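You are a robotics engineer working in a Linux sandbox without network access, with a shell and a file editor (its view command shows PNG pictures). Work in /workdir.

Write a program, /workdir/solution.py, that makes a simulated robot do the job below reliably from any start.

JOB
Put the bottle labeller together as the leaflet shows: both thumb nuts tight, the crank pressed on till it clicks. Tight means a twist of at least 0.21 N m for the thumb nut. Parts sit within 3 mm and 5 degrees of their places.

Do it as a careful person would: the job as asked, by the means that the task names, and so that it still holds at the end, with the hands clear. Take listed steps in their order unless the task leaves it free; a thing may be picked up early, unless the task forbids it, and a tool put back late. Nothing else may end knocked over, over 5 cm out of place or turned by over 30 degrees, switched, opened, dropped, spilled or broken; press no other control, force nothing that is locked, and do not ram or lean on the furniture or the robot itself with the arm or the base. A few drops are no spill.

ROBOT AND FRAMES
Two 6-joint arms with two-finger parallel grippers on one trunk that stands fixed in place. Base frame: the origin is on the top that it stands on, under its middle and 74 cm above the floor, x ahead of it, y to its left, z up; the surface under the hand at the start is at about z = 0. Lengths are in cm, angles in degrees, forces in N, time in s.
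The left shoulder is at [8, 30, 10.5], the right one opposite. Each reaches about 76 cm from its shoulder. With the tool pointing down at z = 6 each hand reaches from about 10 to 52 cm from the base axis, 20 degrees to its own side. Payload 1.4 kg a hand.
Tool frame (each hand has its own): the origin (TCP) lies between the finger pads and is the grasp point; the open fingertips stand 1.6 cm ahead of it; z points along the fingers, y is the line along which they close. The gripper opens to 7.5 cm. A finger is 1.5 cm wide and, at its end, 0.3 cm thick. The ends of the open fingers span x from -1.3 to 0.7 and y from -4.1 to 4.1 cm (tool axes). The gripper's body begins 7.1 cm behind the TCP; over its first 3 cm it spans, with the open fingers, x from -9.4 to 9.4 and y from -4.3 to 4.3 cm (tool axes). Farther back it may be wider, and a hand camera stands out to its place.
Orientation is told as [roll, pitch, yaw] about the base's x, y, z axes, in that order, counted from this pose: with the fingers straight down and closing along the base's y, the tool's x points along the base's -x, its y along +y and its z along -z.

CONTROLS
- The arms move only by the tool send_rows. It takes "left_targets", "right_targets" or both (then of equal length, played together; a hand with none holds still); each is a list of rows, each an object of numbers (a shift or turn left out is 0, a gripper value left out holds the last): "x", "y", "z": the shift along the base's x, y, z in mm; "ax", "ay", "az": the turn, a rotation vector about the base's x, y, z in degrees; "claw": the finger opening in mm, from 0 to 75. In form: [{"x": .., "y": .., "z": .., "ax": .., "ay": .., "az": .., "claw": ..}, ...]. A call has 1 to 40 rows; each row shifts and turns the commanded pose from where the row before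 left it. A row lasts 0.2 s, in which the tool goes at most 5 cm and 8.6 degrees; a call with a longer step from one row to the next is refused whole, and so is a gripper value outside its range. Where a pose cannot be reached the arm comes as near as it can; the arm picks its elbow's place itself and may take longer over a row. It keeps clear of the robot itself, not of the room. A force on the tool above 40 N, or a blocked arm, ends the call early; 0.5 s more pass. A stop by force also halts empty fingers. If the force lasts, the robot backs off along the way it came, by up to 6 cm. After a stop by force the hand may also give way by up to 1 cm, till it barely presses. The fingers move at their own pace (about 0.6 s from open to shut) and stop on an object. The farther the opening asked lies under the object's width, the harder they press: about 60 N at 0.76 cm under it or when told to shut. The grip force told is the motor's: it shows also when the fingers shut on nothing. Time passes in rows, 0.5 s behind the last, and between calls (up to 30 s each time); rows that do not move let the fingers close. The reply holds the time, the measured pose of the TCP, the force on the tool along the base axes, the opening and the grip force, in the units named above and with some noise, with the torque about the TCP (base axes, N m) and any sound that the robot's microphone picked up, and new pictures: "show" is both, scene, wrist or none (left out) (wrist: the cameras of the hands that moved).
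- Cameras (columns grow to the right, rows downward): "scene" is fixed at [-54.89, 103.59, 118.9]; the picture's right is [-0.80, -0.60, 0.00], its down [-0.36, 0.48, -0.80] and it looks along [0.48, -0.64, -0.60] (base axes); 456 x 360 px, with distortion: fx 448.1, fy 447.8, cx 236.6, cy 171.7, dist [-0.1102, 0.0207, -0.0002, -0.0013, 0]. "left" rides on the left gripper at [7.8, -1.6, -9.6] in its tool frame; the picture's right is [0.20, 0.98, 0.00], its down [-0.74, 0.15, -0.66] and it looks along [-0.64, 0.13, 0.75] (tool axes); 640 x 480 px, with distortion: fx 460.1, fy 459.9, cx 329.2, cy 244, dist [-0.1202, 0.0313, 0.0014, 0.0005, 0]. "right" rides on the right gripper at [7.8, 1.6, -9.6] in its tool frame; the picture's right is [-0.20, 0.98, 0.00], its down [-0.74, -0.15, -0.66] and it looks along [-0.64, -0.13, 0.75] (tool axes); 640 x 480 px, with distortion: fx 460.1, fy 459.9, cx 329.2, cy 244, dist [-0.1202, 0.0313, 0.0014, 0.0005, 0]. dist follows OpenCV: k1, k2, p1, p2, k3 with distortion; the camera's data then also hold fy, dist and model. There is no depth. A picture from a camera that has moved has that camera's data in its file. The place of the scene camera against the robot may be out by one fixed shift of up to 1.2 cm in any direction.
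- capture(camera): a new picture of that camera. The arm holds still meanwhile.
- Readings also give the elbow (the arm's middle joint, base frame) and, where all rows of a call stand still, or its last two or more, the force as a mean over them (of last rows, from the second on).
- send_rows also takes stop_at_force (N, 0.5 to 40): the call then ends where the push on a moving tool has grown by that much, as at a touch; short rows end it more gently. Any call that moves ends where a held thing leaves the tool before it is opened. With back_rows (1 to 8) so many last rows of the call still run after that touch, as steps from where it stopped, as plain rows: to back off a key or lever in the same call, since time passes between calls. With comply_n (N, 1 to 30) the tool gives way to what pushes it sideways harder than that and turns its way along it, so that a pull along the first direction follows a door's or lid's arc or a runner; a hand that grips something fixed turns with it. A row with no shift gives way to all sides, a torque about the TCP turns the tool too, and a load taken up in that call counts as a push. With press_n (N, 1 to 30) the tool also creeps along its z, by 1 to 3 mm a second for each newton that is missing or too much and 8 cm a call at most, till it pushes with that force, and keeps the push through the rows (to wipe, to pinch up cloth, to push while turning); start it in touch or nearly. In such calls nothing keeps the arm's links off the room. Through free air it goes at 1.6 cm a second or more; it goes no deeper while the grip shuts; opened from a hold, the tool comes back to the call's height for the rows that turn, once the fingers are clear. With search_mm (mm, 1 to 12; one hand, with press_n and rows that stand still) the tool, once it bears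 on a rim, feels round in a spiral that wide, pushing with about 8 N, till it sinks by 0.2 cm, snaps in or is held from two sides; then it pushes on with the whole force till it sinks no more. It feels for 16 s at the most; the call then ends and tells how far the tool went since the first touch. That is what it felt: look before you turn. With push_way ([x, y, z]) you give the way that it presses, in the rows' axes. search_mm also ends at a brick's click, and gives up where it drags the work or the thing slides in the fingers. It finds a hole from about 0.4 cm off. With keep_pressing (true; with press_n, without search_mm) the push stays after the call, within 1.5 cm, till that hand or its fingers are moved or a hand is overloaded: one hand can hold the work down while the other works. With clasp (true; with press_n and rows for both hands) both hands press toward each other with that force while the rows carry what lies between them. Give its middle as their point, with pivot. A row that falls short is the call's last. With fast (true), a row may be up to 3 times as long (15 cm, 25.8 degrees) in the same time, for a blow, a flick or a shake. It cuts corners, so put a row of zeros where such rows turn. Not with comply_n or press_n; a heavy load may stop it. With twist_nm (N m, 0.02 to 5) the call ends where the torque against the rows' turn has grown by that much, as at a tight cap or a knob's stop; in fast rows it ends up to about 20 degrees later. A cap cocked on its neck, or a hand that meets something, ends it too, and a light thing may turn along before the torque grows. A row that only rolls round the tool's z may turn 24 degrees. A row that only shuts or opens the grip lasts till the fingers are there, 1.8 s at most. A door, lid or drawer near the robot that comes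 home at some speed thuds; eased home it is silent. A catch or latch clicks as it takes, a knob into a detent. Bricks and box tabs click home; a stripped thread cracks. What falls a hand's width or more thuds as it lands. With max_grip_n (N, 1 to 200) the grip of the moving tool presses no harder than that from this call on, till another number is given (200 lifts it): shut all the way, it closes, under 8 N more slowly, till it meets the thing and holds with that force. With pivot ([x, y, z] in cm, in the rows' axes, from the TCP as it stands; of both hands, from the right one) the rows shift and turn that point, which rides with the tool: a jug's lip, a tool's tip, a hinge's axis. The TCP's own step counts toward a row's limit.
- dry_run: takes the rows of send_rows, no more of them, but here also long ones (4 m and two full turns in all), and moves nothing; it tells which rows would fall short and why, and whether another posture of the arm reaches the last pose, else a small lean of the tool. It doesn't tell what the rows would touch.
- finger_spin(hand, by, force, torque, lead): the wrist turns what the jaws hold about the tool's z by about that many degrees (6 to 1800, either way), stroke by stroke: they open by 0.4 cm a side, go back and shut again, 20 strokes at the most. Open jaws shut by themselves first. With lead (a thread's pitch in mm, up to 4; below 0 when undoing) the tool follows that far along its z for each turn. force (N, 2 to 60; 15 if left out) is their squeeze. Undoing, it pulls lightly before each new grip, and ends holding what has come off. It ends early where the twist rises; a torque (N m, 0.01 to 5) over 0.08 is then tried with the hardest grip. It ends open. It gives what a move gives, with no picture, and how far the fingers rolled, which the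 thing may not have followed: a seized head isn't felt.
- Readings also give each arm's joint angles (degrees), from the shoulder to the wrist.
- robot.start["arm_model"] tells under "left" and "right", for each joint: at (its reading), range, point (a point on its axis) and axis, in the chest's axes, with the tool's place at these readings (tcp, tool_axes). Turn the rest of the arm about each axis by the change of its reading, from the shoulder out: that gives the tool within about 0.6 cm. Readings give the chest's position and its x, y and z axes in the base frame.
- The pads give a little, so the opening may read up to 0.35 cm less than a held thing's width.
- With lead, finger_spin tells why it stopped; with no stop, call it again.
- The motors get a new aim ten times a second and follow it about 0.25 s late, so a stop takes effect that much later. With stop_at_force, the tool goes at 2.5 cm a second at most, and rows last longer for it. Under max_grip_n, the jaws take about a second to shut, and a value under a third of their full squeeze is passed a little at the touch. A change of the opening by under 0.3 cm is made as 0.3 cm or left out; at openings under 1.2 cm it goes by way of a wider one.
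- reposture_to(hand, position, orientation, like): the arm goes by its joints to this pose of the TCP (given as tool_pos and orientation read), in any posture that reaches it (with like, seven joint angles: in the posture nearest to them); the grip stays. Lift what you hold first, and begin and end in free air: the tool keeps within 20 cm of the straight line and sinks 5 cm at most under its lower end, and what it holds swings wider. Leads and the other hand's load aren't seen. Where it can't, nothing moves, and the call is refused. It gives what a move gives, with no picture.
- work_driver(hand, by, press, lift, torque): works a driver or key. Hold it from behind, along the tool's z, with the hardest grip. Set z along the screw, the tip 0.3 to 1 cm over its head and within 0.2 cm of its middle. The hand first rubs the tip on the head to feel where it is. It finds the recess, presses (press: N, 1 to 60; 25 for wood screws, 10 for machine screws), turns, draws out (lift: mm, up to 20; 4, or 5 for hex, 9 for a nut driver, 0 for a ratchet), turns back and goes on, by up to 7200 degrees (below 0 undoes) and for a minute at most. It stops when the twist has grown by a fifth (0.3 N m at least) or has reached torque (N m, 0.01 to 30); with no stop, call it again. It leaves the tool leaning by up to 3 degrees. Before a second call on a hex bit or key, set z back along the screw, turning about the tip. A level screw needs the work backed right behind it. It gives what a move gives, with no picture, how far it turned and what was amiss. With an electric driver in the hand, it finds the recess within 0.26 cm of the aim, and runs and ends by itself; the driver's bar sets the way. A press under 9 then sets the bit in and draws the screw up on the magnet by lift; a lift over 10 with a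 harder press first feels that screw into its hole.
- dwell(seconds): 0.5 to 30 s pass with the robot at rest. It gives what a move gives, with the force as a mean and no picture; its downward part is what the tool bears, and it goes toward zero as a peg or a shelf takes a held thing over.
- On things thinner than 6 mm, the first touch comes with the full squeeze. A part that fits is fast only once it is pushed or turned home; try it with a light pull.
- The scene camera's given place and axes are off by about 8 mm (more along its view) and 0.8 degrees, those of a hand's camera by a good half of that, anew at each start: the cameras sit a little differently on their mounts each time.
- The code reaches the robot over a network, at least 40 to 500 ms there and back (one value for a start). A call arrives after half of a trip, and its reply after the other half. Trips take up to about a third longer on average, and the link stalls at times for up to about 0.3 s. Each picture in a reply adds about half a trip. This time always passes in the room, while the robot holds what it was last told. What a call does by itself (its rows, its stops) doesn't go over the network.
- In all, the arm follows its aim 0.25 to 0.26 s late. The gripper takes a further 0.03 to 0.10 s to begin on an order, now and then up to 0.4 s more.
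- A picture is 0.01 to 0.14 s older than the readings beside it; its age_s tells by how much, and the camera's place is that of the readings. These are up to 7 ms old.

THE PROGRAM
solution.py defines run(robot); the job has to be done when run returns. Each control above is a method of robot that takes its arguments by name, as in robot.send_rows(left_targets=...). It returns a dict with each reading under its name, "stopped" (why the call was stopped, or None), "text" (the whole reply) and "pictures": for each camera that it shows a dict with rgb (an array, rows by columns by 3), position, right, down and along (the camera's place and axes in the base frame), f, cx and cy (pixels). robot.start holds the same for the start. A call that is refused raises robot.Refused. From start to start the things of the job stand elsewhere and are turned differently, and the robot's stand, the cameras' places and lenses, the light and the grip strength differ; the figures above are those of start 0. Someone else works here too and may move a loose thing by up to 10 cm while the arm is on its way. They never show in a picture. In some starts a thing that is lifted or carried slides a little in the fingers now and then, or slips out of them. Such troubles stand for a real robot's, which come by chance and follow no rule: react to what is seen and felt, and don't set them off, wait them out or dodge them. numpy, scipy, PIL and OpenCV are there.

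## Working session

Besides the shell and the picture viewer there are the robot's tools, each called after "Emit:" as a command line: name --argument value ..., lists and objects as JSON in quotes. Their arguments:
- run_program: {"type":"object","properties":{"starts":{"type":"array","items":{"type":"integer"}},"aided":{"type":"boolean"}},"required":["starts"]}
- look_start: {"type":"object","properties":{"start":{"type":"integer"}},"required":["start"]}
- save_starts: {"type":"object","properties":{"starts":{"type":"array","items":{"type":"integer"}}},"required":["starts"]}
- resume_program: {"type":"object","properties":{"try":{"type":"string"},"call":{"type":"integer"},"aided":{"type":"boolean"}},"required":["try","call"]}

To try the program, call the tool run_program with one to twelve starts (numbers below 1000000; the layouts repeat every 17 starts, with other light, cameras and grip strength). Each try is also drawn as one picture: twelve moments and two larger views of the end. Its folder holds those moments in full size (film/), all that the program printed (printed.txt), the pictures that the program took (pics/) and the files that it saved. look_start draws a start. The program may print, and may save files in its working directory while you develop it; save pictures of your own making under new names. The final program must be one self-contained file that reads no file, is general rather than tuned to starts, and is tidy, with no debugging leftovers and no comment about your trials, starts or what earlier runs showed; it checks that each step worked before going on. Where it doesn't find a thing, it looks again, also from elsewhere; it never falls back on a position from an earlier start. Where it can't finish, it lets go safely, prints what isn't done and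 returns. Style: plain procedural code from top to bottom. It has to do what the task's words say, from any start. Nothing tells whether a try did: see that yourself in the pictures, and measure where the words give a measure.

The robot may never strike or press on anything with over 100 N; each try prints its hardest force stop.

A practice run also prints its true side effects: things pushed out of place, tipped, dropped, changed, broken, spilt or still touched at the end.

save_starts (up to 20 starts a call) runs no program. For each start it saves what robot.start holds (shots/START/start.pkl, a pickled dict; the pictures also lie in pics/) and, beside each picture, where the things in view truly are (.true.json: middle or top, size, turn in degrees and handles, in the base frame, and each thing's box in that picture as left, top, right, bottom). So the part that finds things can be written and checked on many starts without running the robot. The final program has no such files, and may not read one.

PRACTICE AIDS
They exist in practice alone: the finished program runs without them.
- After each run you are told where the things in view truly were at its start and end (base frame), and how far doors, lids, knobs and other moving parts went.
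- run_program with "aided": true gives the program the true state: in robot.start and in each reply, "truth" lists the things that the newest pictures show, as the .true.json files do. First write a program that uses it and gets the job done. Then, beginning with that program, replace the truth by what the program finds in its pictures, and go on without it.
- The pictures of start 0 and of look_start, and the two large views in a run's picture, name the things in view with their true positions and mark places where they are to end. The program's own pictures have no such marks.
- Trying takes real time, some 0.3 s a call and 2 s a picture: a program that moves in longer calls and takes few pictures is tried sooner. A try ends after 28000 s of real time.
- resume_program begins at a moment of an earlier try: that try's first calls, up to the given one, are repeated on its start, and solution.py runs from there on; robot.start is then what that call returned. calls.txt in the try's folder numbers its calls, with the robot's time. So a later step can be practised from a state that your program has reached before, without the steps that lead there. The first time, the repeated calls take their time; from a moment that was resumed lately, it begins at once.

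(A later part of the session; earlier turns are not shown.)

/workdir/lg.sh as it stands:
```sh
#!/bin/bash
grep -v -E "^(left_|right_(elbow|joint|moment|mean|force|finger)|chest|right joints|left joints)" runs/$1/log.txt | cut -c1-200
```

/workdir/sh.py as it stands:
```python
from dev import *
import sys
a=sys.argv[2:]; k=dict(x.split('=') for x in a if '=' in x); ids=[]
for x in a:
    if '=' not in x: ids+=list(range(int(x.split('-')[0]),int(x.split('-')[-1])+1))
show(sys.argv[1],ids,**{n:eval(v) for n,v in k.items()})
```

```bash
cd /workdir && ./lg.sh 011_start14 | grep -v -E " (follow|lower|found|over) " | cut -c1-170 | head -230
```

```text
  57    133 mount reel plate real=83.84
  63    176 locate reel plate score=0.66 moved=[1.6 -0.2 0.7 0.6 0.1 -0.0] pic27
  63    176 check reel plate beside=29.10 over=-0.78 lean=0.86
  63    176 plan reel plate hand=left final=True costs=[0.27 0.29 1.95] tilts=[35.26 36.00] at=[44.65 20.00 1.92]
  68    184 approach reel plate score=0.50 moved=[2.2 1.3 1.4 -0.4 -0.1 -0.0] pic30
  75    192 closed reel plate width=3.57 off=[-0.31 0.00 -0.25] force=37.30
  80    200 load reel plate share=0.73 count=277 all=[0.73 0.33 0.57 0.22 0.25 0.39 0.32 0.26] moved=[-0.5 0.2 1.4 -0.2 -0.2 0.2] pic31
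  80    200 deck deck share=0.68 count=366 moved=[2.4 -2.3 1.3 -0.2 -0.2 0.2] pic31
  83    202 load reel plate share=0.75 count=277 all=[0.75 0.32 0.36 0.23 0.21 0.36 0.37 0.27] moved=[-0.3 -0.1 0.5 -0.0 -0.2 0.0] pic32
  83    202 deck deck share=0.69 count=361 moved=[3.0 -2.3 1.4 -0.2 -0.2 0.3] pic32
 114    247 locate reel plate score=0.53 moved=[-3.2 1.9 -1.6 1.9 0.9 0.0] pic33
 114    247 check reel plate beside=0.22 over=-0.04 lean=0.00
 114    247 mount label reel real=125.55
 120    265 locate label reel score=0.54 moved=[1.3 0.1 -1.2 -0.2 -0.1 0.0] pic36
 120    265 check label reel beside=35.40 over=-1.03 lean=0.00
 120    265 plan label reel hand=left final=True costs=[0.25 0.27 0.63] tilts=[30.00 30.00] at=[25.89 25.45 3.23]
 124    274 approach label reel score=0.09 moved=[0.1 -0.1 -0.1 0.0 0.1 0.0] pic39
 124    274 trouble  text=the label reel is no longer where it was | None
 128    279 mount label reel real=137.34
 135    290 locate label reel score=0.16 moved=[0.5 0.1 -0.3 0.4 0.5 -0.0] pic40
 150    319 search label reel score=0.77 at=[27.63 21.66 0.97]
 157    339 locate label reel score=0.57 moved=[0.4 -0.7 -0.2 -0.6 0.3 0.0] pic50
 157    339 check label reel beside=31.40 over=-1.03 lean=0.00
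 157    339 plan label reel hand=left final=True costs=[0.22 0.28 0.63] tilts=[30.00 30.00] at=[27.67 21.56 3.21]
 162    352 approach label reel score=0.69 moved=[1.4 -0.5 1.1 -0.0 -0.0 0.0] pic53
 169    360 closed label reel width=5.69 off=[-0.02 0.00 -0.17] force=16.30
 171 ! {'stopped': 'stopped in row 7 (left hand): the held thing left the tool; the commanded pose is now the measured one', 'stopped in row 7 (left hand)': 'the held thi
 171    364 trouble  text=the left hand was stopped on its way | stopped in row 7 (left hand): the held thing left the tool; the commanded pose is now the measured one
 175    369 mount label reel real=169.80
 191    398 search label reel score=0.72 at=[30.79 19.02 0.94]
 197    415 locate label reel score=0.63 moved=[0.2 -1.1 -0.3 -0.6 0.7 0.0] pic61
 197    415 check label reel beside=28.01 over=-1.07 lean=0.00
 197    415 plan label reel hand=left final=True costs=[0.18 0.28 0.63] tilts=[30.00 30.00] at=[30.80 18.89 3.16]
 201    420 approach label reel score=0.69 moved=[2.3 0.3 1.0 -0.1 -0.2 -0.0] pic64
 208    428 closed label reel width=5.69 off=[0.06 0.00 -0.10] force=16.30
 213    436 load label reel share=0.68 count=272 all=[0.68 0.37 0.32 0.22 0.30 0.35 0.38 0.32] moved=[-0.8 0.2 1.8 -0.2 -0.2 0.1] pic65
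 213    436 deck deck share=0.73 count=381 moved=[-0.9 3.5 1.0 -0.2 -0.2 0.4] pic65
 216    438 load label reel share=0.71 count=272 all=[0.71 0.43 0.31 0.23 0.27 0.39 0.43 0.31] moved=[-0.4 0.1 0.4 -0.1 -0.1 0.0] pic66
 216    438 deck deck share=0.72 count=409 moved=[-0.3 3.7 1.5 -0.2 -0.2 0.5] pic66
 247    476 locate label reel score=0.69 moved=[-0.7 -1.1 -1.0 0.7 0.5 0.0] pic67
 247    476 check label reel beside=0.04 over=-0.00 lean=0.00
 247    476 mount reel cover real=215.43
 253    490 locate reel cover score=0.73 moved=[1.5 -0.8 -0.4 0.3 0.1 -0.0] pic70
 253    490 check reel cover beside=15.96 over=-5.11 lean=0.00
 253    490 plan reel cover hand=right final=True costs=[0.36 0.38 1.70] tilts=[24.00 24.00] at=[37.43 7.80 1.90]
 259    507 approach reel cover score=0.63 moved=[-1.5 2.3 1.4 0.8 -0.7 0.0] pic73
 266    514 closed reel cover width=2.48 off=[-0.03 0.00 -0.17] force=35.10
 271    521 load reel cover share=0.72 count=230 all=[0.72 0.35 0.38 0.21 0.29 0.40 0.43 0.27] moved=[0.1 -0.1 -0.6 -0.2 -0.8 0.1] pic74
 271    521 deck deck share=0.48 count=65 moved=[-1.1 1.0 0.0 0.1 0.0 -0.2] pic74
 274    523 load reel cover share=0.71 count=230 all=[0.71 0.32 0.38 0.21 0.29 0.41 0.42 0.27] moved=[0.0 0.0 -0.0 -0.0 0.0 0.0] pic75
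 274    523 deck deck share=0.58 count=54 moved=[-1.6 -0.2 -0.1 0.1 0.0 -0.2] pic75
 297    558 locate reel cover score=0.55 moved=[-0.2 -1.8 0.1 -0.5 -0.6 -0.0] pic76
 297    558 check reel cover beside=0.09 over=0.10 lean=0.00
 297    558 mount thumb nut 1 real=250.83
 305    587 locate thumb nut 1 score=0.62 moved=[-1.1 -0.5 -0.3 -6.6 -1.8 0.0] pic79
 305    587 check thumb nut 1 beside=20.80 over=-7.29 lean=0.00
 305    587 plan thumb nut 1 hand=left final=False costs=[0.37 0.49 1.20] tilts=[0.26 0.26] at=[28.50 11.13 1.51]
 310    592 approach thumb nut 1 score=0.66 moved=[2.2 -0.8 -0.1 -0.1 0.0 -0.0] pic82
 317    600 closed thumb nut 1 width=2.83 off=[0.05 0.00 -0.18] force=36.00
 320    605 load thumb nut 1 share=0.60 count=63 all=[0.53 0.43 0.34 0.38 0.50 0.58 0.60 0.31] moved=[1.1 -0.1 -1.1 0.0 7.4 -0.0] pic83
 339    650 locate thumb nut 1 score=0.46 moved=[0.3 1.8 -0.4 7.1 2.4 -0.0] pic84
 339    650 check thumb nut 1 beside=16.49 over=-8.02 lean=0.00
 339    650 plan thumb nut 1 hand=right final=True costs=[0.62 0.00 0.00] tilts=[0.26 0.26] at=[20.03 -8.05 0.83]
 345    664 approach thumb nut 1 score=0.46 moved=[1.5 1.7 -0.1 0.1 0.0 -0.0] pic87
 352    672 closed thumb nut 1 width=2.83 off=[0.06 0.00 -0.14] force=35.50
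 357    678 load thumb nut 1 share=0.65 count=62 all=[0.65 0.35 0.46 0.37 0.42 0.37 0.63 0.32] moved=[0.0 0.0 0.5 -0.0 0.8 0.0] pic88
 357    678 deck deck share=0.55 count=413 moved=[1.7 -1.0 -0.6 -0.0 0.1 -0.2] pic88
 360    680 load thumb nut 1 share=0.60 count=62 all=[0.60 0.29 0.45 0.31 0.47 0.44 0.62 0.43] moved=[-0.1 0.0 0.2 -0.0 -0.0 0.0] pic89
 360    680 deck deck share=0.55 count=410 moved=[1.6 -1.1 -0.3 0.1 -0.0 -0.1] pic89
 367    685 look thumb nut 1  pic90
 368    689 wiggle  radius=0.25 went=[-0.1 0.8 -6.5 0.1 0.3 -0.6] force=[-1.80 0.30 -2.30]
 372    693 turn  ran=True went=[0.0 -0.5 -0.3 0.5 -0.2 -29.7] moment=[-0.17 0.08 0.05] force=[2.70 0.70 3.70] width=2.83
 382    712 locate thumb nut 1 score=0.59 moved=[-0.7 0.1 1.1 2.9 4.2 0.1] pic91
 382    712 check thumb nut 1 beside=0.07 over=0.81 lean=0.00
 387    723 approach thumb nut 1 score=0.55 moved=[0.1 -1.3 0.6 0.0 -0.1 0.0] pic94
 396    734 turn  ran=True went=[-1.1 1.4 -0.7 0.1 0.0 -65.5] moment=[-0.05 0.10 0.03] force=[3.20 2.50 0.00] width=2.90
 403    746 turn  ran=True went=[-1.3 0.1 -1.2 -0.0 0.5 -65.1] moment=[0.00 -0.08 0.06] force=[3.20 1.00 2.30] width=2.90
 410    759 turn  ran=True went=[-1.6 -0.4 -1.4 -0.1 0.4 -64.9] moment=[-0.05 -0.01 0.04] force=[2.00 0.30 2.90] width=2.90
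 417    771 turn  ran=True went=[-0.9 -0.0 -1.5 -0.2 0.6 -65.1] moment=[-0.07 0.02 0.08] force=[1.90 1.00 1.90] width=2.90
 424    783 turn  ran=True went=[-1.1 1.1 -0.6 -0.1 0.4 -65.2] moment=[-0.03 -0.03 0.02] force=[3.60 1.50 1.00] width=2.90
 431    795 turn  ran=True went=[-1.0 -0.5 -1.9 -0.2 0.8 -64.9] moment=[-0.07 -0.07 0.01] force=[-0.50 0.50 1.60] width=2.90
 438    807 turn  ran=True went=[-1.5 -0.2 -1.6 0.0 0.6 -65.0] moment=[-0.05 -0.02 0.05] force=[1.20 0.30 2.60] width=2.90
 445    820 turn  ran=True went=[-0.9 -0.5 -1.8 0.0 0.6 -65.1] moment=[0.04 -0.05 0.07] force=[0.80 1.90 0.80] width=2.90
 452    831 turn  ran=True went=[-1.3 -0.8 -1.1 0.1 0.4 -65.3] moment=[-0.03 0.01 0.04] force=[2.10 1.50 2.30] width=2.90
 459    844 turn  ran=True went=[-0.6 -1.1 -1.2 -0.1 0.5 -65.0] moment=[-0.02 -0.03 0.06] force=[0.10 1.80 3.00] width=2.90
 466    856 turn  ran=True went=[-0.7 0.6 -1.0 0.1 0.4 -65.3] moment=[-0.03 -0.05 0.05] force=[1.80 1.20 1.20] width=2.90
 473    868 turn  ran=True went=[-1.2 0.0 -1.4 0.1 0.7 -65.5] moment=[-0.03 0.04 0.04] force=[2.70 1.20 3.00] width=2.90
 480    880 turn  ran=True went=[-0.7 -0.8 -1.7 -0.4 0.7 -65.3] moment=[-0.04 -0.05 0.07] force=[1.50 0.90 2.90] width=2.90
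 487    892 turn  ran=True went=[-0.9 -1.0 -0.7 0.0 0.5 -65.3] moment=[-0.04 0.03 0.05] force=[2.30 1.10 3.00] width=2.90
 494    904 turn  ran=True went=[-0.7 -0.7 -1.6 -0.2 0.4 -64.9] moment=[-0.02 -0.06 0.02] force=[2.40 1.30 2.20] width=2.90
 501    916 turn  ran=True went=[-1.3 -0.8 -1.4 -0.0 0.8 -65.4] moment=[-0.06 -0.02 0.06] force=[0.70 0.80 1.90] width=2.90
 512    935 locate thumb nut 1 score=0.34 moved=[1.5 1.2 1.2 11.6 -14.4 -0.1] pic95
 512    935 check thumb nut 1 beside=0.19 over=0.12 lean=18.51
 512    935 plan thumb nut 1 hand=right final=True costs=[0.22 0.00 0.00] tilts=[18.51 0.26] at=[36.84 -8.00 8.94]
 517    947 approach thumb nut 1 score=0.39 moved=[-0.6 0.6 -0.4 -0.0 0.0 -0.0] pic98
 524    954 closed thumb nut 1 width=2.86 off=[-0.03 0.00 -0.03] force=35.60
 525    956 resync right off=[2.3 0.3 28.7 1.2 -1.8 -0.3]
 528 ! {'stopped': 'stopped in row 2 (right hand): the held thing left the tool; the commanded pose is now the measured one', 'stopped in row 2 (right hand)': 'the held t
 528    964 trouble  text=the right hand was stopped | stopped in row 2 (right hand): the held thing left the tool; the commanded pose is now the measured one
 532    969 mount thumb nut 1 real=446.21
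 549   1009 search thumb nut 1 score=0.64 at=[37.15 -8.09 8.37]
 557   1032 locate thumb nut 1 score=0.47 moved=[-4.6 0.2 1.6 5.5 5.1 -0.2] pic106
 557   1032 check thumb nut 1 beside=0.05 over=0.41 lean=0.00
 562   1039 approach thumb nut 1 score=0.56 moved=[0.3 -0.6 0.6 -0.1 -0.1 -0.0] pic109
 571   1050 turn  ran=True went=[0.9 1.0 -0.7 -0.1 -0.1 -59.8] moment=[-0.01 -0.07 -0.01] force=[0.10 -0.10 0.60] width=2.90
 578   1062 turn  ran=True went=[0.4 0.0 -0.4 -0.2 0.4 -59.4] moment=[-0.01 -0.02 0.04] force=[1.40 0.10 2.60] width=2.90
 585   1074 turn  ran=True went=[0.6 0.2 -0.7 -0.4 0.2 -59.5] moment=[-0.05 -0.01 0.08] force=[2.00 0.60 2.80] width=2.90
 592   1086 turn  ran=True went=[0.4 0.4 -0.2 -0.1 0.1 -59.3] moment=[-0.07 0.07 0.06] force=[2.60 0.50 3.50] width=2.90
 599   1097 turn  ran=True went=[0.2 0.2 -0.8 -0.2 0.3 -59.3] moment=[-0.05 -0.01 0.03] force=[0.70 1.30 2.50] width=2.90
 606   1109 turn  ran=True went=[0.4 -0.3 -0.6 0.2 0.3 -59.2] moment=[-0.05 0.07 0.08] force=[1.80 1.00 3.20] width=2.90
 613   1120 turn  ran=True went=[0.4 0.1 -0.6 -0.4 0.5 -59.4] moment=[-0.05 0.00 0.04] force=[0.70 1.00 3.00] width=2.90
 620   1132 turn  ran=True went=[0.1 0.7 -1.0 -0.0 0.4 -59.2] moment=[-0.02 -0.05 0.00] force=[0.10 0.30 2.90] width=2.90
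 627   1144 turn  ran=True went=[0.3 0.0 -0.7 0.1 0.1 -59.3] moment=[-0.02 -0.01 0.10] force=[1.80 0.70 3.90] width=2.90
 634   1156 turn  ran=True went=[0.6 -0.3 -0.8 -0.0 0.3 -59.5] moment=[-0.06 0.00 0.03] force=[0.50 -1.10 2.10] width=2.90
 641   1167 turn  ran=True went=[0.2 0.2 -1.4 -0.4 0.1 -59.2] moment=[-0.02 -0.06 0.05] force=[-1.20 -0.70 1.90] width=2.90
 648   1178 turn  ran=True went=[0.5 -0.1 -0.8 -0.3 0.2 -59.2] moment=[-0.03 -0.02 0.08] force=[1.90 0.40 2.60] width=2.90
 655   1190 turn  ran=True went=[0.4 0.3 -0.6 0.4 0.1 -59.3] moment=[-0.03 0.07 0.04] force=[0.90 0.80 3.40] width=2.90
 662   1202 turn  ran=True went=[0.6 0.1 -0.6 -0.3 0.4 -59.2] moment=[-0.04 -0.01 0.07] force=[1.80 0.20 2.70] width=2.90
 669   1214 turn  ran=True went=[0.4 0.6 -0.8 0.0 0.0 -59.7] moment=[-0.04 0.06 0.00] force=[0.60 1.00 1.60] width=2.90
 676   1225 turn  ran=True went=[0.3 0.5 -1.0 -0.4 0.0 -59.1] moment=[-0.08 0.02 0.06] force=[1.40 -0.10 1.80] width=2.90
 687   1244 locate thumb nut 1 score=0.59 moved=[-0.3 0.2 -0.0 -0.5 -0.6 -0.0] pic110
 687   1244 check thumb nut 1 beside=0.04 over=-0.00 lean=0.00
 692   1253 approach thumb nut 1 score=0.53 moved=[0.6 1.2 -0.1 -0.0 -0.0 -0.0] pic113
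 701   1264 turn  ran=True went=[0.9 1.7 -0.4 -0.3 -0.4 -59.8] moment=[-0.02 0.00 0.05] force=[1.70 0.70 0.80] width=2.90
 708   1276 turn  ran=True went=[0.5 0.4 -0.7 0.6 0.2 -59.1] moment=[-0.05 0.03 0.08] force=[0.20 -0.50 1.40] width=2.90
 715   1288 turn  ran=True went=[0.7 0.1 -2.6 -0.6 0.2 -59.1] moment=[-0.04 -0.05 0.04] force=[0.80 -0.10 2.50] width=2.92
 722   1300 turn  ran=True went=[-0.1 0.5 -4.7 0.0 0.2 -59.2] moment=[-0.06 0.05 0.07] force=[2.10 1.90 2.50] width=2.95
 729   1313 turn  ran=True went=[-0.2 0.9 -4.0 -0.3 0.6 -59.1] moment=[-0.05 0.04 0.08] force=[2.40 0.50 1.30] width=2.94
 736   1326 turn  ran=True went=[0.1 1.0 -2.9 -0.1 0.4 -59.4] moment=[0.00 0.02 0.09] force=[0.60 -0.10 1.10] width=2.95
 743   1338 turn  ran=True went=[0.3 -0.4 -3.0 -0.6 -0.2 -59.1] moment=[-0.06 0.00 0.15] force=[2.50 0.30 2.70] width=2.95
 750   1351 turn  ran=True went=[0.0 1.2 -2.2 -0.4 0.2 -59.0] moment=[-0.06 0.01 0.06] force=[3.40 0.70 2.20] width=2.95
 757   1364 turn  ran=True went=[-0.0 0.7 -3.3 -0.3 0.1 -59.3] moment=[0.00 0.01 0.08] force=[0.80 0.20 2.10] width=2.97
 764   1378 turn  ran=True went=[-0.1 0.7 -2.0 -0.2 0.0 -59.3] moment=[-0.01 -0.01 0.10] force=[1.80 0.30 2.10] width=2.95
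 771   1390 turn  ran=True went=[-0.2 0.9 -4.1 -0.0 0.3 -59.1] moment=[-0.04 -0.02 0.10] force=[2.10 1.10 2.90] width=2.95
 778   1403 turn  ran=True went=[0.7 0.7 -2.7 -0.2 0.3 -59.1] moment=[-0.01 0.03 0.07] force=[3.10 -0.30 2.00] width=2.95
 785   1415 turn  ran=True went=[0.1 1.4 -4.3 -0.4 0.2 -59.3] moment=[0.00 0.03 0.07] force=[3.80 0.10 0.80] width=2.95
 792   1428 turn  ran=True went=[0.3 0.8 -3.5 -0.2 0.0 -59.0] moment=[-0.05 -0.04 0.09] force=[2.50 -0.50 2.00] width=2.95
 799 ! {'stopped': 'stopped in row 6 (right hand): the torque grew by the amount asked; the commanded pose is now the measured one', 'stopped in row 6 (right hand)': 'the
 799   1439 turn  ran=False went=[-0.5 -0.2 -2.2 -0.6 -0.2 -19.6] moment=[0.00 -0.01 0.02] force=[-0.10 -0.20 0.30] width=2.90
 805 ! {'stopped': 'stopped in row 22 (right hand): the torque grew by the amount asked; the commanded pose is now the measured one', 'stopped in row 22 (right hand)': 't
 805   1453 turn  ran=False went=[2.5 -3.2 -0.6 -0.9 -0.7 -28.4] moment=[-0.09 0.16 0.08] force=[-0.90 -0.10 -1.30] width=2.83
 814   1473 locate thumb nut 1 score=0.59 moved=[0.3 -0.5 0.9 -3.8 -0.3 -0.0] pic114
 814   1473 check thumb nut 1 beside=0.06 over=0.09 lean=0.00
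 814   1473 mount guide roller 1 real=748.19
 821   1494 locate guide roller 1 score=0.64 moved=[-0.1 -0.2 0.6 -0.0 0.2 -0.0] pic117
 821   1494 check guide roller 1 beside=40.51 over=-0.73 lean=0.00
 821   1494 plan guide roller 1 hand=right final=True costs=[0.25 0.31 0.63] tilts=[30.00 30.00] at=[33.00 -54.99 3.44]
 827   1509 approach guide roller 1 score=0.73 moved=[-0.4 0.6 0.1 -0.2 0.0 0.0] pic120
 834   1517 closed guide roller 1 width=2.10 off=[0.03 0.00 -0.02] force=47.10
 839   1526 load guide roller 1 share=0.51 count=76 all=[0.43 0.31 0.44 0.38 0.45 0.51 0.29 0.33] moved=[-4.5 -0.0 -3.3 -0.0 -7.2 -0.0] pic121
 839   1526 deck deck share=0.61 count=334 moved=[-0.1 0.9 -0.4 -0.2 0.1 0.3] pic121
 842   1528 load guide roller 1 share=0.60 count=79 all=[0.53 0.43 0.57 0.60 0.29 0.42 0.39 0.33] moved=[-6.9 -0.9 7.0 -0.1 -0.3 -0.1] pic122
 842   1528 deck deck share=0.57 count=363 moved=[-0.0 0.8 -0.4 -0.1 0.2 0.3] pic122
 846   1531 look guide roller 1  pic123
 847   1535 wiggle  radius=0.25 went=[5.1 0.1 -5.1 -0.7 -0.4 -0.6] force=[3.80 0.90 0.90]
 855   1542 look guide roller 1  pic124
 856   1546 wiggle  radius=0.25 went=[-0.3 -6.1 -7.8 -1.4 0.9 -0.7] force=[3.70 0.80 -0.70]
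 873   1568 locate guide roller 1 score=0.39 moved=[0.2 -1.7 -1.4 1.1 0.9 0.0] pic125
 873   1568 check guide roller 1 beside=1.46 over=-1.03 lean=0.00
 873   1568 plan guide roller 1 hand=right final=True costs=[0.41 0.38 0.31] tilts=[15.00 15.00] at=[31.30 -15.03 3.13]
 878   1574 approach guide roller 1 score=0.25 moved=[-1.0 0.1 0.3 -0.0 0.1 0.0] pic128
 885   1582 closed guide roller 1 width=2.02 off=[0.03 -0.00 -0.09] force=46.00
 890   1588 load guide roller 1 share=0.29 count=71 all=[0.17 0.15 0.19 0.15 0.23 0.18 0.29 0.20] moved=[7.4 -0.6 1.2 0.2 10.5 0.0] pic129
 890   1588 deck deck share=0.50 count=266 moved=[-0.5 0.8 -1.3 -0.0 -0.1 0.2] pic129
 893   1590 load guide roller 1 share=0.33 count=71 all=[0.17 0.15 0.17 0.15 0.26 0.20 0.33 0.20] moved=[7.4 -0.6 1.2 0.3 10.9 0.0] pic130
 893   1590 deck deck share=0.47 count=268 moved=[0.0 0.5 -0.9 -0.1 -0.1 0.1] pic130
 901   1596 look guide roller 1  pic131
 902   1600 wiggle  radius=0.25 went=[4.6 -0.2 -1.3 -0.2 -1.1 -0.2] force=[2.30 1.00 2.00]
 903   1604 wiggle  radius=0.40 went=[4.9 2.3 -5.2 0.1 -0.4 -0.1] force=[1.60 0.10 0.10]
 909   1608 look guide roller 1  pic132
 910   1612 wiggle  radius=0.25 went=[2.9 -0.4 -0.0 -0.6 -0.6 -0.4] force=[0.30 1.40 4.60]
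 911   1616 wiggle  radius=0.40 went=[-0.7 -1.9 -7.6 -0.9 0.9 -0.5] force=[1.50 1.40 1.20]
 929   1641 locate guide roller 1 score=0.25 moved=[2.1 1.5 -0.7 -0.3 -0.7 -0.0] pic133
 943   1669 search guide roller 1 score=0.67 at=[31.29 -14.85 1.76]
 950   1689 locate guide roller 1 score=0.57 moved=[-0.2 0.3 0.9 0.5 -0.6 -0.0] pic143
 950   1689 check guide roller 1 beside=1.43 over=0.24 lean=0.00
 950   1689 plan guide roller 1 hand=right final=True costs=[0.31 0.27 0.31] tilts=[15.00 15.00] at=[31.29 -14.85 4.30]
 955   1696 approach guide roller 1 score=0.64 moved=[-0.2 0.7 -0.3 -0.3 -0.0 -0.0] pic146
 962   1703 closed guide roller 1 width=2.10 off=[-0.05 -0.00 -0.11] force=46.90
 967   1711 load guide roller 1 share=0.66 count=77 all=[0.66 0.58 0.41 0.40 0.34 0.40 0.43 0.23] moved=[0.1 0.4 -0.0 -0.1 0.4 0.0] pic147
 967   1711 deck deck share=0.56 count=325 moved=[0.8 1.8 -0.0 0.1 0.1 -0.1] pic147
 970   1712 load guide roller 1 share=0.63 count=75 all=[0.63 0.53 0.38 0.37 0.26 0.34 0.42 0.20] moved=[-1.1 -0.1 -0.4 0.0 -1.6 -0.0] pic148
 970   1712 deck deck share=0.56 count=322 moved=[0.6 2.0 -0.1 0.1 0.1 0.0] pic148
 989   1730 look guide roller 1  pic149
 990   1733 wiggle  radius=0.25 went=[0.1 0.5 -0.1 0.3 0.1 -0.9] force=[-2.30 -1.90 7.50]
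 991   1737 wiggle  radius=0.40 went=[-0.1 0.5 -0.1 0.3 0.4 -1.0] force=[-0.60 -1.60 8.70]
 992   1741 wiggle  radius=0.55 went=[-0.2 0.4 -0.2 0.0 0.4 -0.8] force=[-2.40 -1.70 7.10]
 993   1745 wiggle  radius=0.70 went=[-0.3 0.3 -0.2 0.2 0.6 -0.9] force=[-1.10 -1.30 7.30]
1000   1752 load guide roller 1 share=0.63 count=77 all=[0.63 0.61 0.42 0.40 0.33 0.35 0.39 0.29] moved=[0.3 0.2 0.1 -0.0 -0.2 0.0] pic150
1000   1752 deck deck share=0.56 count=326 moved=[1.1 1.3 -0.1 0.1 0.1 -0.1] pic150
1003   1754 load guide roller 1 share=0.63 count=77 all=[0.63 0.61 0.45 0.39 0.34 0.39 0.41 0.29] moved=[0.2 0.0 -0.1 0.0 0.1 -0.0] pic151
1003   1754 deck deck share=0.55 count=322 moved=[1.3 0.9 -0.3 0.1 0.1 -0.1] pic151
1009   1758 look guide roller 1  pic152
1010   1762 wiggle  radius=0.25 went=[2.2 0.6 -0.0 0.7 -0.5 -0.9] force=[-0.80 0.00 5.60]
1011   1766 wiggle  radius=0.40 went=[3.1 1.8 0.1 0.5 -0.7 -0.9] force=[0.30 0.30 7.30]
1012   1770 wiggle  radius=0.55 went=[4.0 2.3 0.4 0.8 -0.6 -0.9] force=[1.90 -0.80 7.90]
1013   1773 wiggle  radius=0.70 went=[4.5 2.5 0.2 1.2 -0.2 -1.1] force=[0.70 0.60 4.70]
1019   1778 load guide roller 1 share=0.66 count=77 all=[0.66 0.58 0.40 0.39 0.25 0.39 0.39 0.28] moved=[0.5 0.0 -0.0 0.1 0.5 -0.0] pic153
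1019   1778 deck deck share=0.57 count=325 moved=[0.9 1.6 0.1 0.1 0.1 0.0] pic153
1022   1780 load guide roller 1 share=0.64 count=77 all=[0.64 0.59 0.44 0.40 0.33 0.39 0.39 0.26] moved=[-0.2 0.0 -0.1 -0.1 -0.2 0.0] pic154
1022   1780 deck deck share=0.57 count=319 moved=[0.9 2.0 -0.1 0.1 0.1 0.0] pic154
1027   1784 look guide roller 1  pic155
1028   1787 wiggle  radius=0.25 went=[1.7 0.9 -0.3 0.4 -0.7 -0.7] force=[-0.60 -0.20 6.70]
1029   1791 wiggle  radius=0.40 went=[2.4 1.6 0.2 0.4 -0.7 -0.8] force=[1.00 -0.60 6.30]
1030   1795 wiggle  radius=0.55 went=[3.4 1.8 -0.0 0.8 -0.5 -0.6] force=[0.40 0.00 6.10]
1031   1799 wiggle  radius=0.70 went=[3.7 2.4 -0.1 0.7 -0.5 -0.7] force=[1.40 0.20 7.20]
1033   1801 trouble  text=the guide roller 1 did not go onto its place | None
1036   1806 load guide roller 1 share=0.54 count=76 all=[0.54 0.39 0.32 0.31 0.25 0.41 0.30 0.23] moved=[-1.8 -0.0 0.2 0.0 -1.7 -0.0] pic156
1048   1820 mount guide roller 1 real=973.36
1056   1835 locate guide roller 1 score=0.50 moved=[1.3 -1.1 -1.2 -0.8 1.1 0.0] pic157
1056   1835 check guide roller 1 beside=11.69 over=-1.38 lean=0.00
1056   1835 plan guide roller 1 hand=right final=True costs=[0.17 0.27 0.31] tilts=[15.00 15.00] at=[20.18 -8.05 2.68]
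1061   1844 approach guide roller 1 score=0.54 moved=[-0.7 1.1 0.5 -0.3 -0.1 0.0] pic160
1068   1852 closed guide roller 1 width=2.06 off=[-0.16 -0.00 -0.17] force=47.80
1073   1858 load guide roller 1 share=0.60 count=73 all=[0.60 0.34 0.37 0.36 0.34 0.36 0.42 0.21] moved=[-0.4 0.2 0.4 -0.0 -0.5 0.0] pic161
1073   1858 deck deck share=0.56 count=327 moved=[1.6 0.6 0.0 0.1 0.1 -0.2] pic161
1076   1860 load guide roller 1 share=0.61 count=73 all=[0.61 0.59 0.41 0.39 0.33 0.43 0.39 0.26] moved=[-0.2 -0.0 -0.0 0.0 -0.3 -0.0] pic162
1076   1860 deck deck share=0.56 count=325 moved=[1.3 0.7 -0.0 0.1 0.1 -0.2] pic162
1106   1906 locate guide roller 1 score=0.56 moved=[-0.3 -0.4 -1.0 -0.4 0.1 0.0] pic163
1106   1906 check guide roller 1 beside=0.05 over=0.08 lean=0.00
1106   1906 mount guide roller 2 real=1014.06
1113   1929 locate guide roller 2 score=0.60 moved=[0.2 0.5 2.0 0.4 0.1 -0.0] pic166
1113   1929 check guide roller 2 beside=37.83 over=-0.51 lean=0.00
1113   1929 plan guide roller 2 hand=right final=True costs=[0.28 0.38 0.31] tilts=[15.00 15.00] at=[26.04 -55.77 3.62]
1118   1939 approach guide roller 2 score=0.71 moved=[-1.3 -0.7 -0.7 -0.1 -0.1 0.0] pic169
1125   1946 closed guide roller 2 width=2.06 off=[0.01 0.00 -0.02] force=46.90
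1131   1960 load guide roller 2 share=0.73 count=75 all=[0.73 0.67 0.71 0.43 0.24 0.27 0.28 0.21] moved=[0.1 0.1 0.2 -0.1 0.2 -0.0] pic170
1131   1960 deck deck share=0.62 count=378 moved=[0.3 -0.6 -1.0 0.0 0.2 -0.2] pic170
1134   1962 load guide roller 2 share=0.76 count=75 all=[0.76 0.68 0.71 0.45 0.21 0.26 0.31 0.26] moved=[-0.0 0.0 0.1 -0.1 0.0 -0.0] pic171
1134   1962 deck deck share=0.63 count=377 moved=[0.8 -1.5 -0.9 -0.0 0.2 -0.3] pic171
```

```bash
cd /workdir && ./lg.sh 011_start14 | grep -v -E " (follow|lower|found|over) " | cut -c1-150 | tail -n +231 | grep -v " deck deck" | sed 's/all=\[[^]]*\]//' | awk '!/ turn /||NR%4==0'
```

```text
1162   1996 locate guide roller 2 score=0.61 moved=[-1.0 1.3 -0.3 -0.4 1.0 0.0] pic172
1162   1996 check guide roller 2 beside=0.03 over=0.07 lean=0.00
1162   1996 mount press roller real=1061.39
1169   2018 locate press roller score=0.57 moved=[-0.7 0.5 2.5 1.2 0.3 -0.0] pic175
1169   2018 check press roller beside=29.24 over=-0.74 lean=0.00
1169   2018 plan press roller hand=right final=True costs=[0.24 0.41 0.31] tilts=[15.00 15.00] at=[45.12 -50.16 3.43]
1174   2029 approach press roller score=0.48 moved=[-0.8 -1.5 0.4 0.1 0.2 -0.0] pic178
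1181   2037 closed press roller width=3.09 off=[-0.11 -0.00 -0.16] force=46.80
1186   2046 load press roller share=0.66 count=97  moved=[-2.6 0.0 0.3 -0.0 -1.6 0.0] pic179
1189   2048 load press roller share=0.75 count=95  moved=[-0.5 -0.3 1.1 0.2 0.3 -0.0] pic180
1213   2085 locate press roller score=0.48 moved=[-0.7 -3.2 2.6 0.4 -0.8 -0.0] pic181
1213   2085 check press roller beside=0.07 over=0.13 lean=0.00
1213   2085 mount bridge bar real=1100.08
1219   2100 locate bridge bar score=0.77 moved=[-0.8 -0.5 0.8 -0.4 2.4 -0.3] pic184
1219   2100 check bridge bar beside=23.05 over=-5.19 lean=0.00
1219   2100 plan bridge bar hand=right final=True costs=[0.39 0.38 0.00] tilts=[0.26 0.26] at=[25.10 -42.55 2.06]
1224   2107 approach bridge bar score=0.58 moved=[-0.6 0.8 -0.7 0.3 0.2 0.3] pic187
1231   2114 closed bridge bar width=2.52 off=[-0.08 0.00 -0.06] force=60.10
1237   2127 load bridge bar share=0.66 count=163  moved=[-0.1 -0.0 0.6 -0.2 -1.6 -0.5] pic188
1240   2129 load bridge bar share=0.63 count=164  moved=[-0.0 -0.1 0.3 -0.1 0.4 0.1] pic189
1261   2157 locate bridge bar score=0.48 moved=[-0.2 0.0 1.2 -1.9 0.8 -0.2] pic190
1261   2157 check bridge bar beside=0.02 over=-0.08 lean=0.00
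1261   2157 mount thumb nut 2 real=1134.06
1269   2185 locate thumb nut 2 score=0.62 moved=[-0.2 1.1 1.5 -3.0 -3.2 -0.3] pic193
1269   2185 check thumb nut 2 beside=37.14 over=-7.53 lean=0.00
1269   2185 plan thumb nut 2 hand=left final=False costs=[0.45 0.36 1.51] tilts=[15.00 15.00] at=[49.41 9.76 0.77]
1274   2196 approach thumb nut 2 score=0.63 moved=[0.6 0.9 0.2 0.0 -0.1 0.0] pic196
1281   2203 closed thumb nut 2 width=2.90 off=[-0.17 -0.00 -0.14] force=34.90
1284   2211 load thumb nut 2 share=0.69 count=61  moved=[-1.3 0.0 1.1 0.1 -6.7 -0.0] pic197
1300   2246 locate thumb nut 2 score=0.59 moved=[-1.8 1.3 1.0 -2.4 -0.2 0.0] pic198
1300   2246 check thumb nut 2 beside=16.85 over=-7.43 lean=0.00
1300   2246 plan thumb nut 2 hand=right final=True costs=[0.54 0.00 0.00] tilts=[0.26 0.26] at=[19.82 -8.14 0.88]
1306   2260 approach thumb nut 2 score=0.41 moved=[1.2 1.1 0.1 -0.0 -0.0 0.0] pic201
1313   2268 closed thumb nut 2 width=2.86 off=[-0.02 0.00 -0.14] force=35.50
1318   2276 load thumb nut 2 share=0.67 count=62  moved=[-1.4 -0.3 3.6 0.0 -0.4 -0.0] pic202
1321   2278 load thumb nut 2 share=0.69 count=59  moved=[0.0 -0.1 -0.1 0.0 -0.4 0.0] pic203
1340   2305 locate thumb nut 2 score=0.59 moved=[2.3 0.8 2.6 1.6 1.7 0.0] pic204
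1340   2305 check thumb nut 2 beside=0.05 over=0.69 lean=0.00
1346   2320 approach thumb nut 2 score=0.64 moved=[0.4 -1.2 -1.2 -0.1 -0.1 0.0] pic207
1376   2407 turn  ran=True went=[0.2 1.1 -1.5 0.7 0.5 126.8] moment=[-0.02 0.06 0.02] force=[2.00 -0.80 3.20] width=2.94
1404   2500 turn  ran=True went=[0.8 -0.3 -1.6 1.6 0.2 127.0] moment=[-0.04 0.14 0.02] force=[1.40 0.50 1.80] width=2.94
1418 ! {'stopped': 'stopped in row 22 (right hand): the held thing left the tool; the commanded pose is now the measured one', 'stopped in row 22 (rig
1418   2547 trouble  text=the right hand was stopped while it turned a nut | stopped in row 22 (right hand): the held thing left the tool; the command
1422   2553 mount thumb nut 2 real=1360.13
1430   2568 locate thumb nut 2 score=0.28 moved=[0.2 1.0 -1.7 5.0 0.6 0.0] pic208
1445   2601 search thumb nut 2 score=0.55 at=[29.55 -21.85 7.64]
1452   2620 locate thumb nut 2 score=0.51 moved=[0.4 -0.2 2.1 0.7 1.0 -0.1] pic218
1452   2620 check thumb nut 2 beside=0.05 over=0.11 lean=0.00
1458   2634 approach thumb nut 2 score=0.55 moved=[1.0 -0.6 -1.0 -0.0 -0.1 -0.0] pic221
1467 ! {'stopped': 'stopped in row 35 (right hand): the held thing left the tool; the commanded pose is now the measured one', 'stopped in row 35 (rig
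1467   2655 turn  ran=False went=[5.0 -22.3 -0.6 -5.4 7.4 152.1] moment=[-0.05 -0.02 0.00] force=[0.30 -0.50 -0.20] width=0.00
1467   2655 trouble  text=the right hand was stopped while it turned a nut | stopped in row 35 (right hand): the held thing left the tool; the command
1471   2660 mount thumb nut 2 real=1412.81
1480   2684 locate thumb nut 2 score=0.54 moved=[-1.4 1.2 0.1 -0.9 1.6 -0.0] pic222
1480   2684 check thumb nut 2 beside=0.05 over=0.02 lean=0.00
1485   2691 approach thumb nut 2 score=0.57 moved=[0.9 -0.8 -1.1 0.0 -0.1 0.0] pic225
1494 ! {'stopped': 'stopped in row 12 (right hand): the torque grew by the amount asked; the commanded pose is now the measured one', 'stopped in row 
1500 ! {'stopped': 'stopped in row 19 (right hand): the torque grew by the amount asked; the commanded pose is now the measured one', 'stopped in row 
1510   2737 locate thumb nut 2 score=0.56 moved=[0.6 0.1 0.1 -0.6 -1.1 0.0] pic226
1510   2737 check thumb nut 2 beside=0.06 over=0.01 lean=0.00
1510   2737 mount peel plate real=1453.98
1516   2753 locate peel plate score=0.57 moved=[0.2 0.7 1.6 -0.7 -1.5 -0.2] pic229
1516   2753 check peel plate beside=27.84 over=-0.62 lean=0.00
1516   2753 plan peel plate hand=right final=True costs=[0.18 0.22 0.75] tilts=[36.00 36.00] at=[41.61 -53.64 3.79]
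1521   2764 approach peel plate score=0.57 moved=[-0.8 0.1 -0.0 0.2 0.2 -0.6] pic232
1528   2772 closed peel plate width=0.43 off=[0.03 0.00 -0.08] force=59.60
1533   2781 load peel plate share=0.56 count=95  moved=[0.4 0.5 0.8 0.0 -0.4 0.3] pic233
1533   2781 trouble  text=the deck is no longer where it was | None
1550   2802 mount peel plate real=1483.06
1567   2834 again deck share=0.52 moved=[2.4 0.7 0.0 -0.0 -0.0 -0.2]
1573   2848 locate peel plate score=0.46 moved=[-2.0 -1.4 -2.8 0.5 0.5 -0.7] pic241
1573   2848 check peel plate beside=0.02 over=1.44 lean=0.00
1573   2848 plan peel plate hand=right final=True costs=[0.24 0.21 0.25] tilts=[12.00 12.00] at=[36.48 -26.37 5.85]
1578   2857 approach peel plate score=0.36 moved=[1.8 1.4 1.9 0.2 0.0 0.1] pic244
1585   2864 closed peel plate width=0.39 off=[-0.03 -0.00 -0.10] force=60.30
1590   2868 load peel plate share=0.60 count=102  moved=[3.3 0.5 10.2 -0.4 0.5 -0.1] pic245
1593   2870 load peel plate share=0.61 count=103  moved=[0.8 0.0 0.0 -0.0 0.7 -0.0] pic246
1602   2877 look peel plate  pic247
1603   2881 wiggle  radius=0.25 went=[0.6 -0.5 -0.2 -0.1 -0.3 -0.3] force=[-1.20 0.40 8.10]
1604   2885 wiggle  radius=0.40 went=[1.5 -0.8 -0.1 -0.2 -0.2 -0.5] force=[1.10 -0.40 7.10]
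1605   2889 wiggle  radius=0.55 went=[1.6 -0.2 -0.1 0.2 -0.2 -0.8] force=[0.20 -0.40 6.80]
1606   2892 wiggle  radius=0.70 went=[2.0 -0.4 -0.2 -0.0 -0.3 -0.4] force=[-0.40 -0.10 7.80]
1612   2898 load peel plate share=0.66 count=105  moved=[0.9 0.1 0.2 0.1 0.4 0.0] pic248
1615   2899 load peel plate share=0.68 count=107  moved=[1.1 -0.5 4.5 0.5 1.1 0.2] pic249
1625   2907 look peel plate  pic250
1626   2911 wiggle  radius=0.25 went=[0.9 0.2 -0.2 0.4 -0.6 0.1] force=[-0.60 -0.10 3.40]
1627   2914 wiggle  radius=0.40 went=[1.5 1.0 0.0 0.6 -0.7 -0.2] force=[0.80 -0.40 3.70]
1628   2918 wiggle  radius=0.55 went=[2.6 0.8 -0.0 0.4 -0.7 -0.2] force=[0.10 0.30 3.30]
1629   2922 wiggle  radius=0.70 went=[3.8 0.7 -0.1 0.5 -0.8 -0.1] force=[0.80 -1.10 3.90]
1635   2927 load peel plate share=0.66 count=106  moved=[-0.1 -0.1 0.0 0.1 -0.0 0.2] pic251
1638   2929 load peel plate share=0.68 count=106  moved=[0.0 -0.0 0.0 0.0 0.1 0.0] pic252
1647   2936 look peel plate  pic253
1648   2940 wiggle  radius=0.25 went=[0.9 -0.2 -0.0 -0.0 -0.3 0.0] force=[0.00 -0.40 4.50]
1649   2944 wiggle  radius=0.40 went=[1.6 0.2 0.2 -0.0 -0.3 -0.2] force=[2.10 0.30 4.00]
1650   2948 wiggle  radius=0.55 went=[2.6 -0.5 0.4 -0.0 -0.3 -0.4] force=[0.50 -1.00 5.40]
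1651   2951 wiggle  radius=0.70 went=[3.2 -0.5 0.4 0.3 -0.4 -0.1] force=[2.70 -0.40 5.50]
1653   2954 trouble  text=the peel plate did not go onto its place | None
1656   2961 load peel plate share=0.56 count=104  moved=[-7.2 -1.0 1.8 0.4 -7.6 -0.5] pic254
1667   2973 mount peel plate real=1602.19
1675   2987 locate peel plate score=0.09 moved=[-0.2 0.2 0.3 1.3 1.5 1.9] pic255
1690   3018 search peel plate score=0.64 at=[19.20 -9.74 0.18]
1696   3039 locate peel plate score=0.59 moved=[-0.6 -0.1 1.0 -1.1 2.8 -0.3] pic265
1696   3039 check peel plate beside=25.63 over=-4.12 lean=89.58
1700   3044 mount peel plate real=1630.55
1708   3063 locate peel plate score=0.56 moved=[0.7 -0.7 0.7 0.4 -3.4 0.2] pic268
1708   3063 check peel plate beside=25.53 over=-4.05 lean=88.66
1712   3069 mount peel plate real=1638.68
1719   3083 locate peel plate score=0.49 moved=[0.8 0.7 0.6 -0.1 0.2 -0.2] pic271
1719   3083 check peel plate beside=25.53 over=-3.99 lean=88.83
```

```bash
cd /workdir && python sh.py 011_start14 83 94 95 98 121 122 123 124 125 cols=3 s=1
```

```text
(no output)
```

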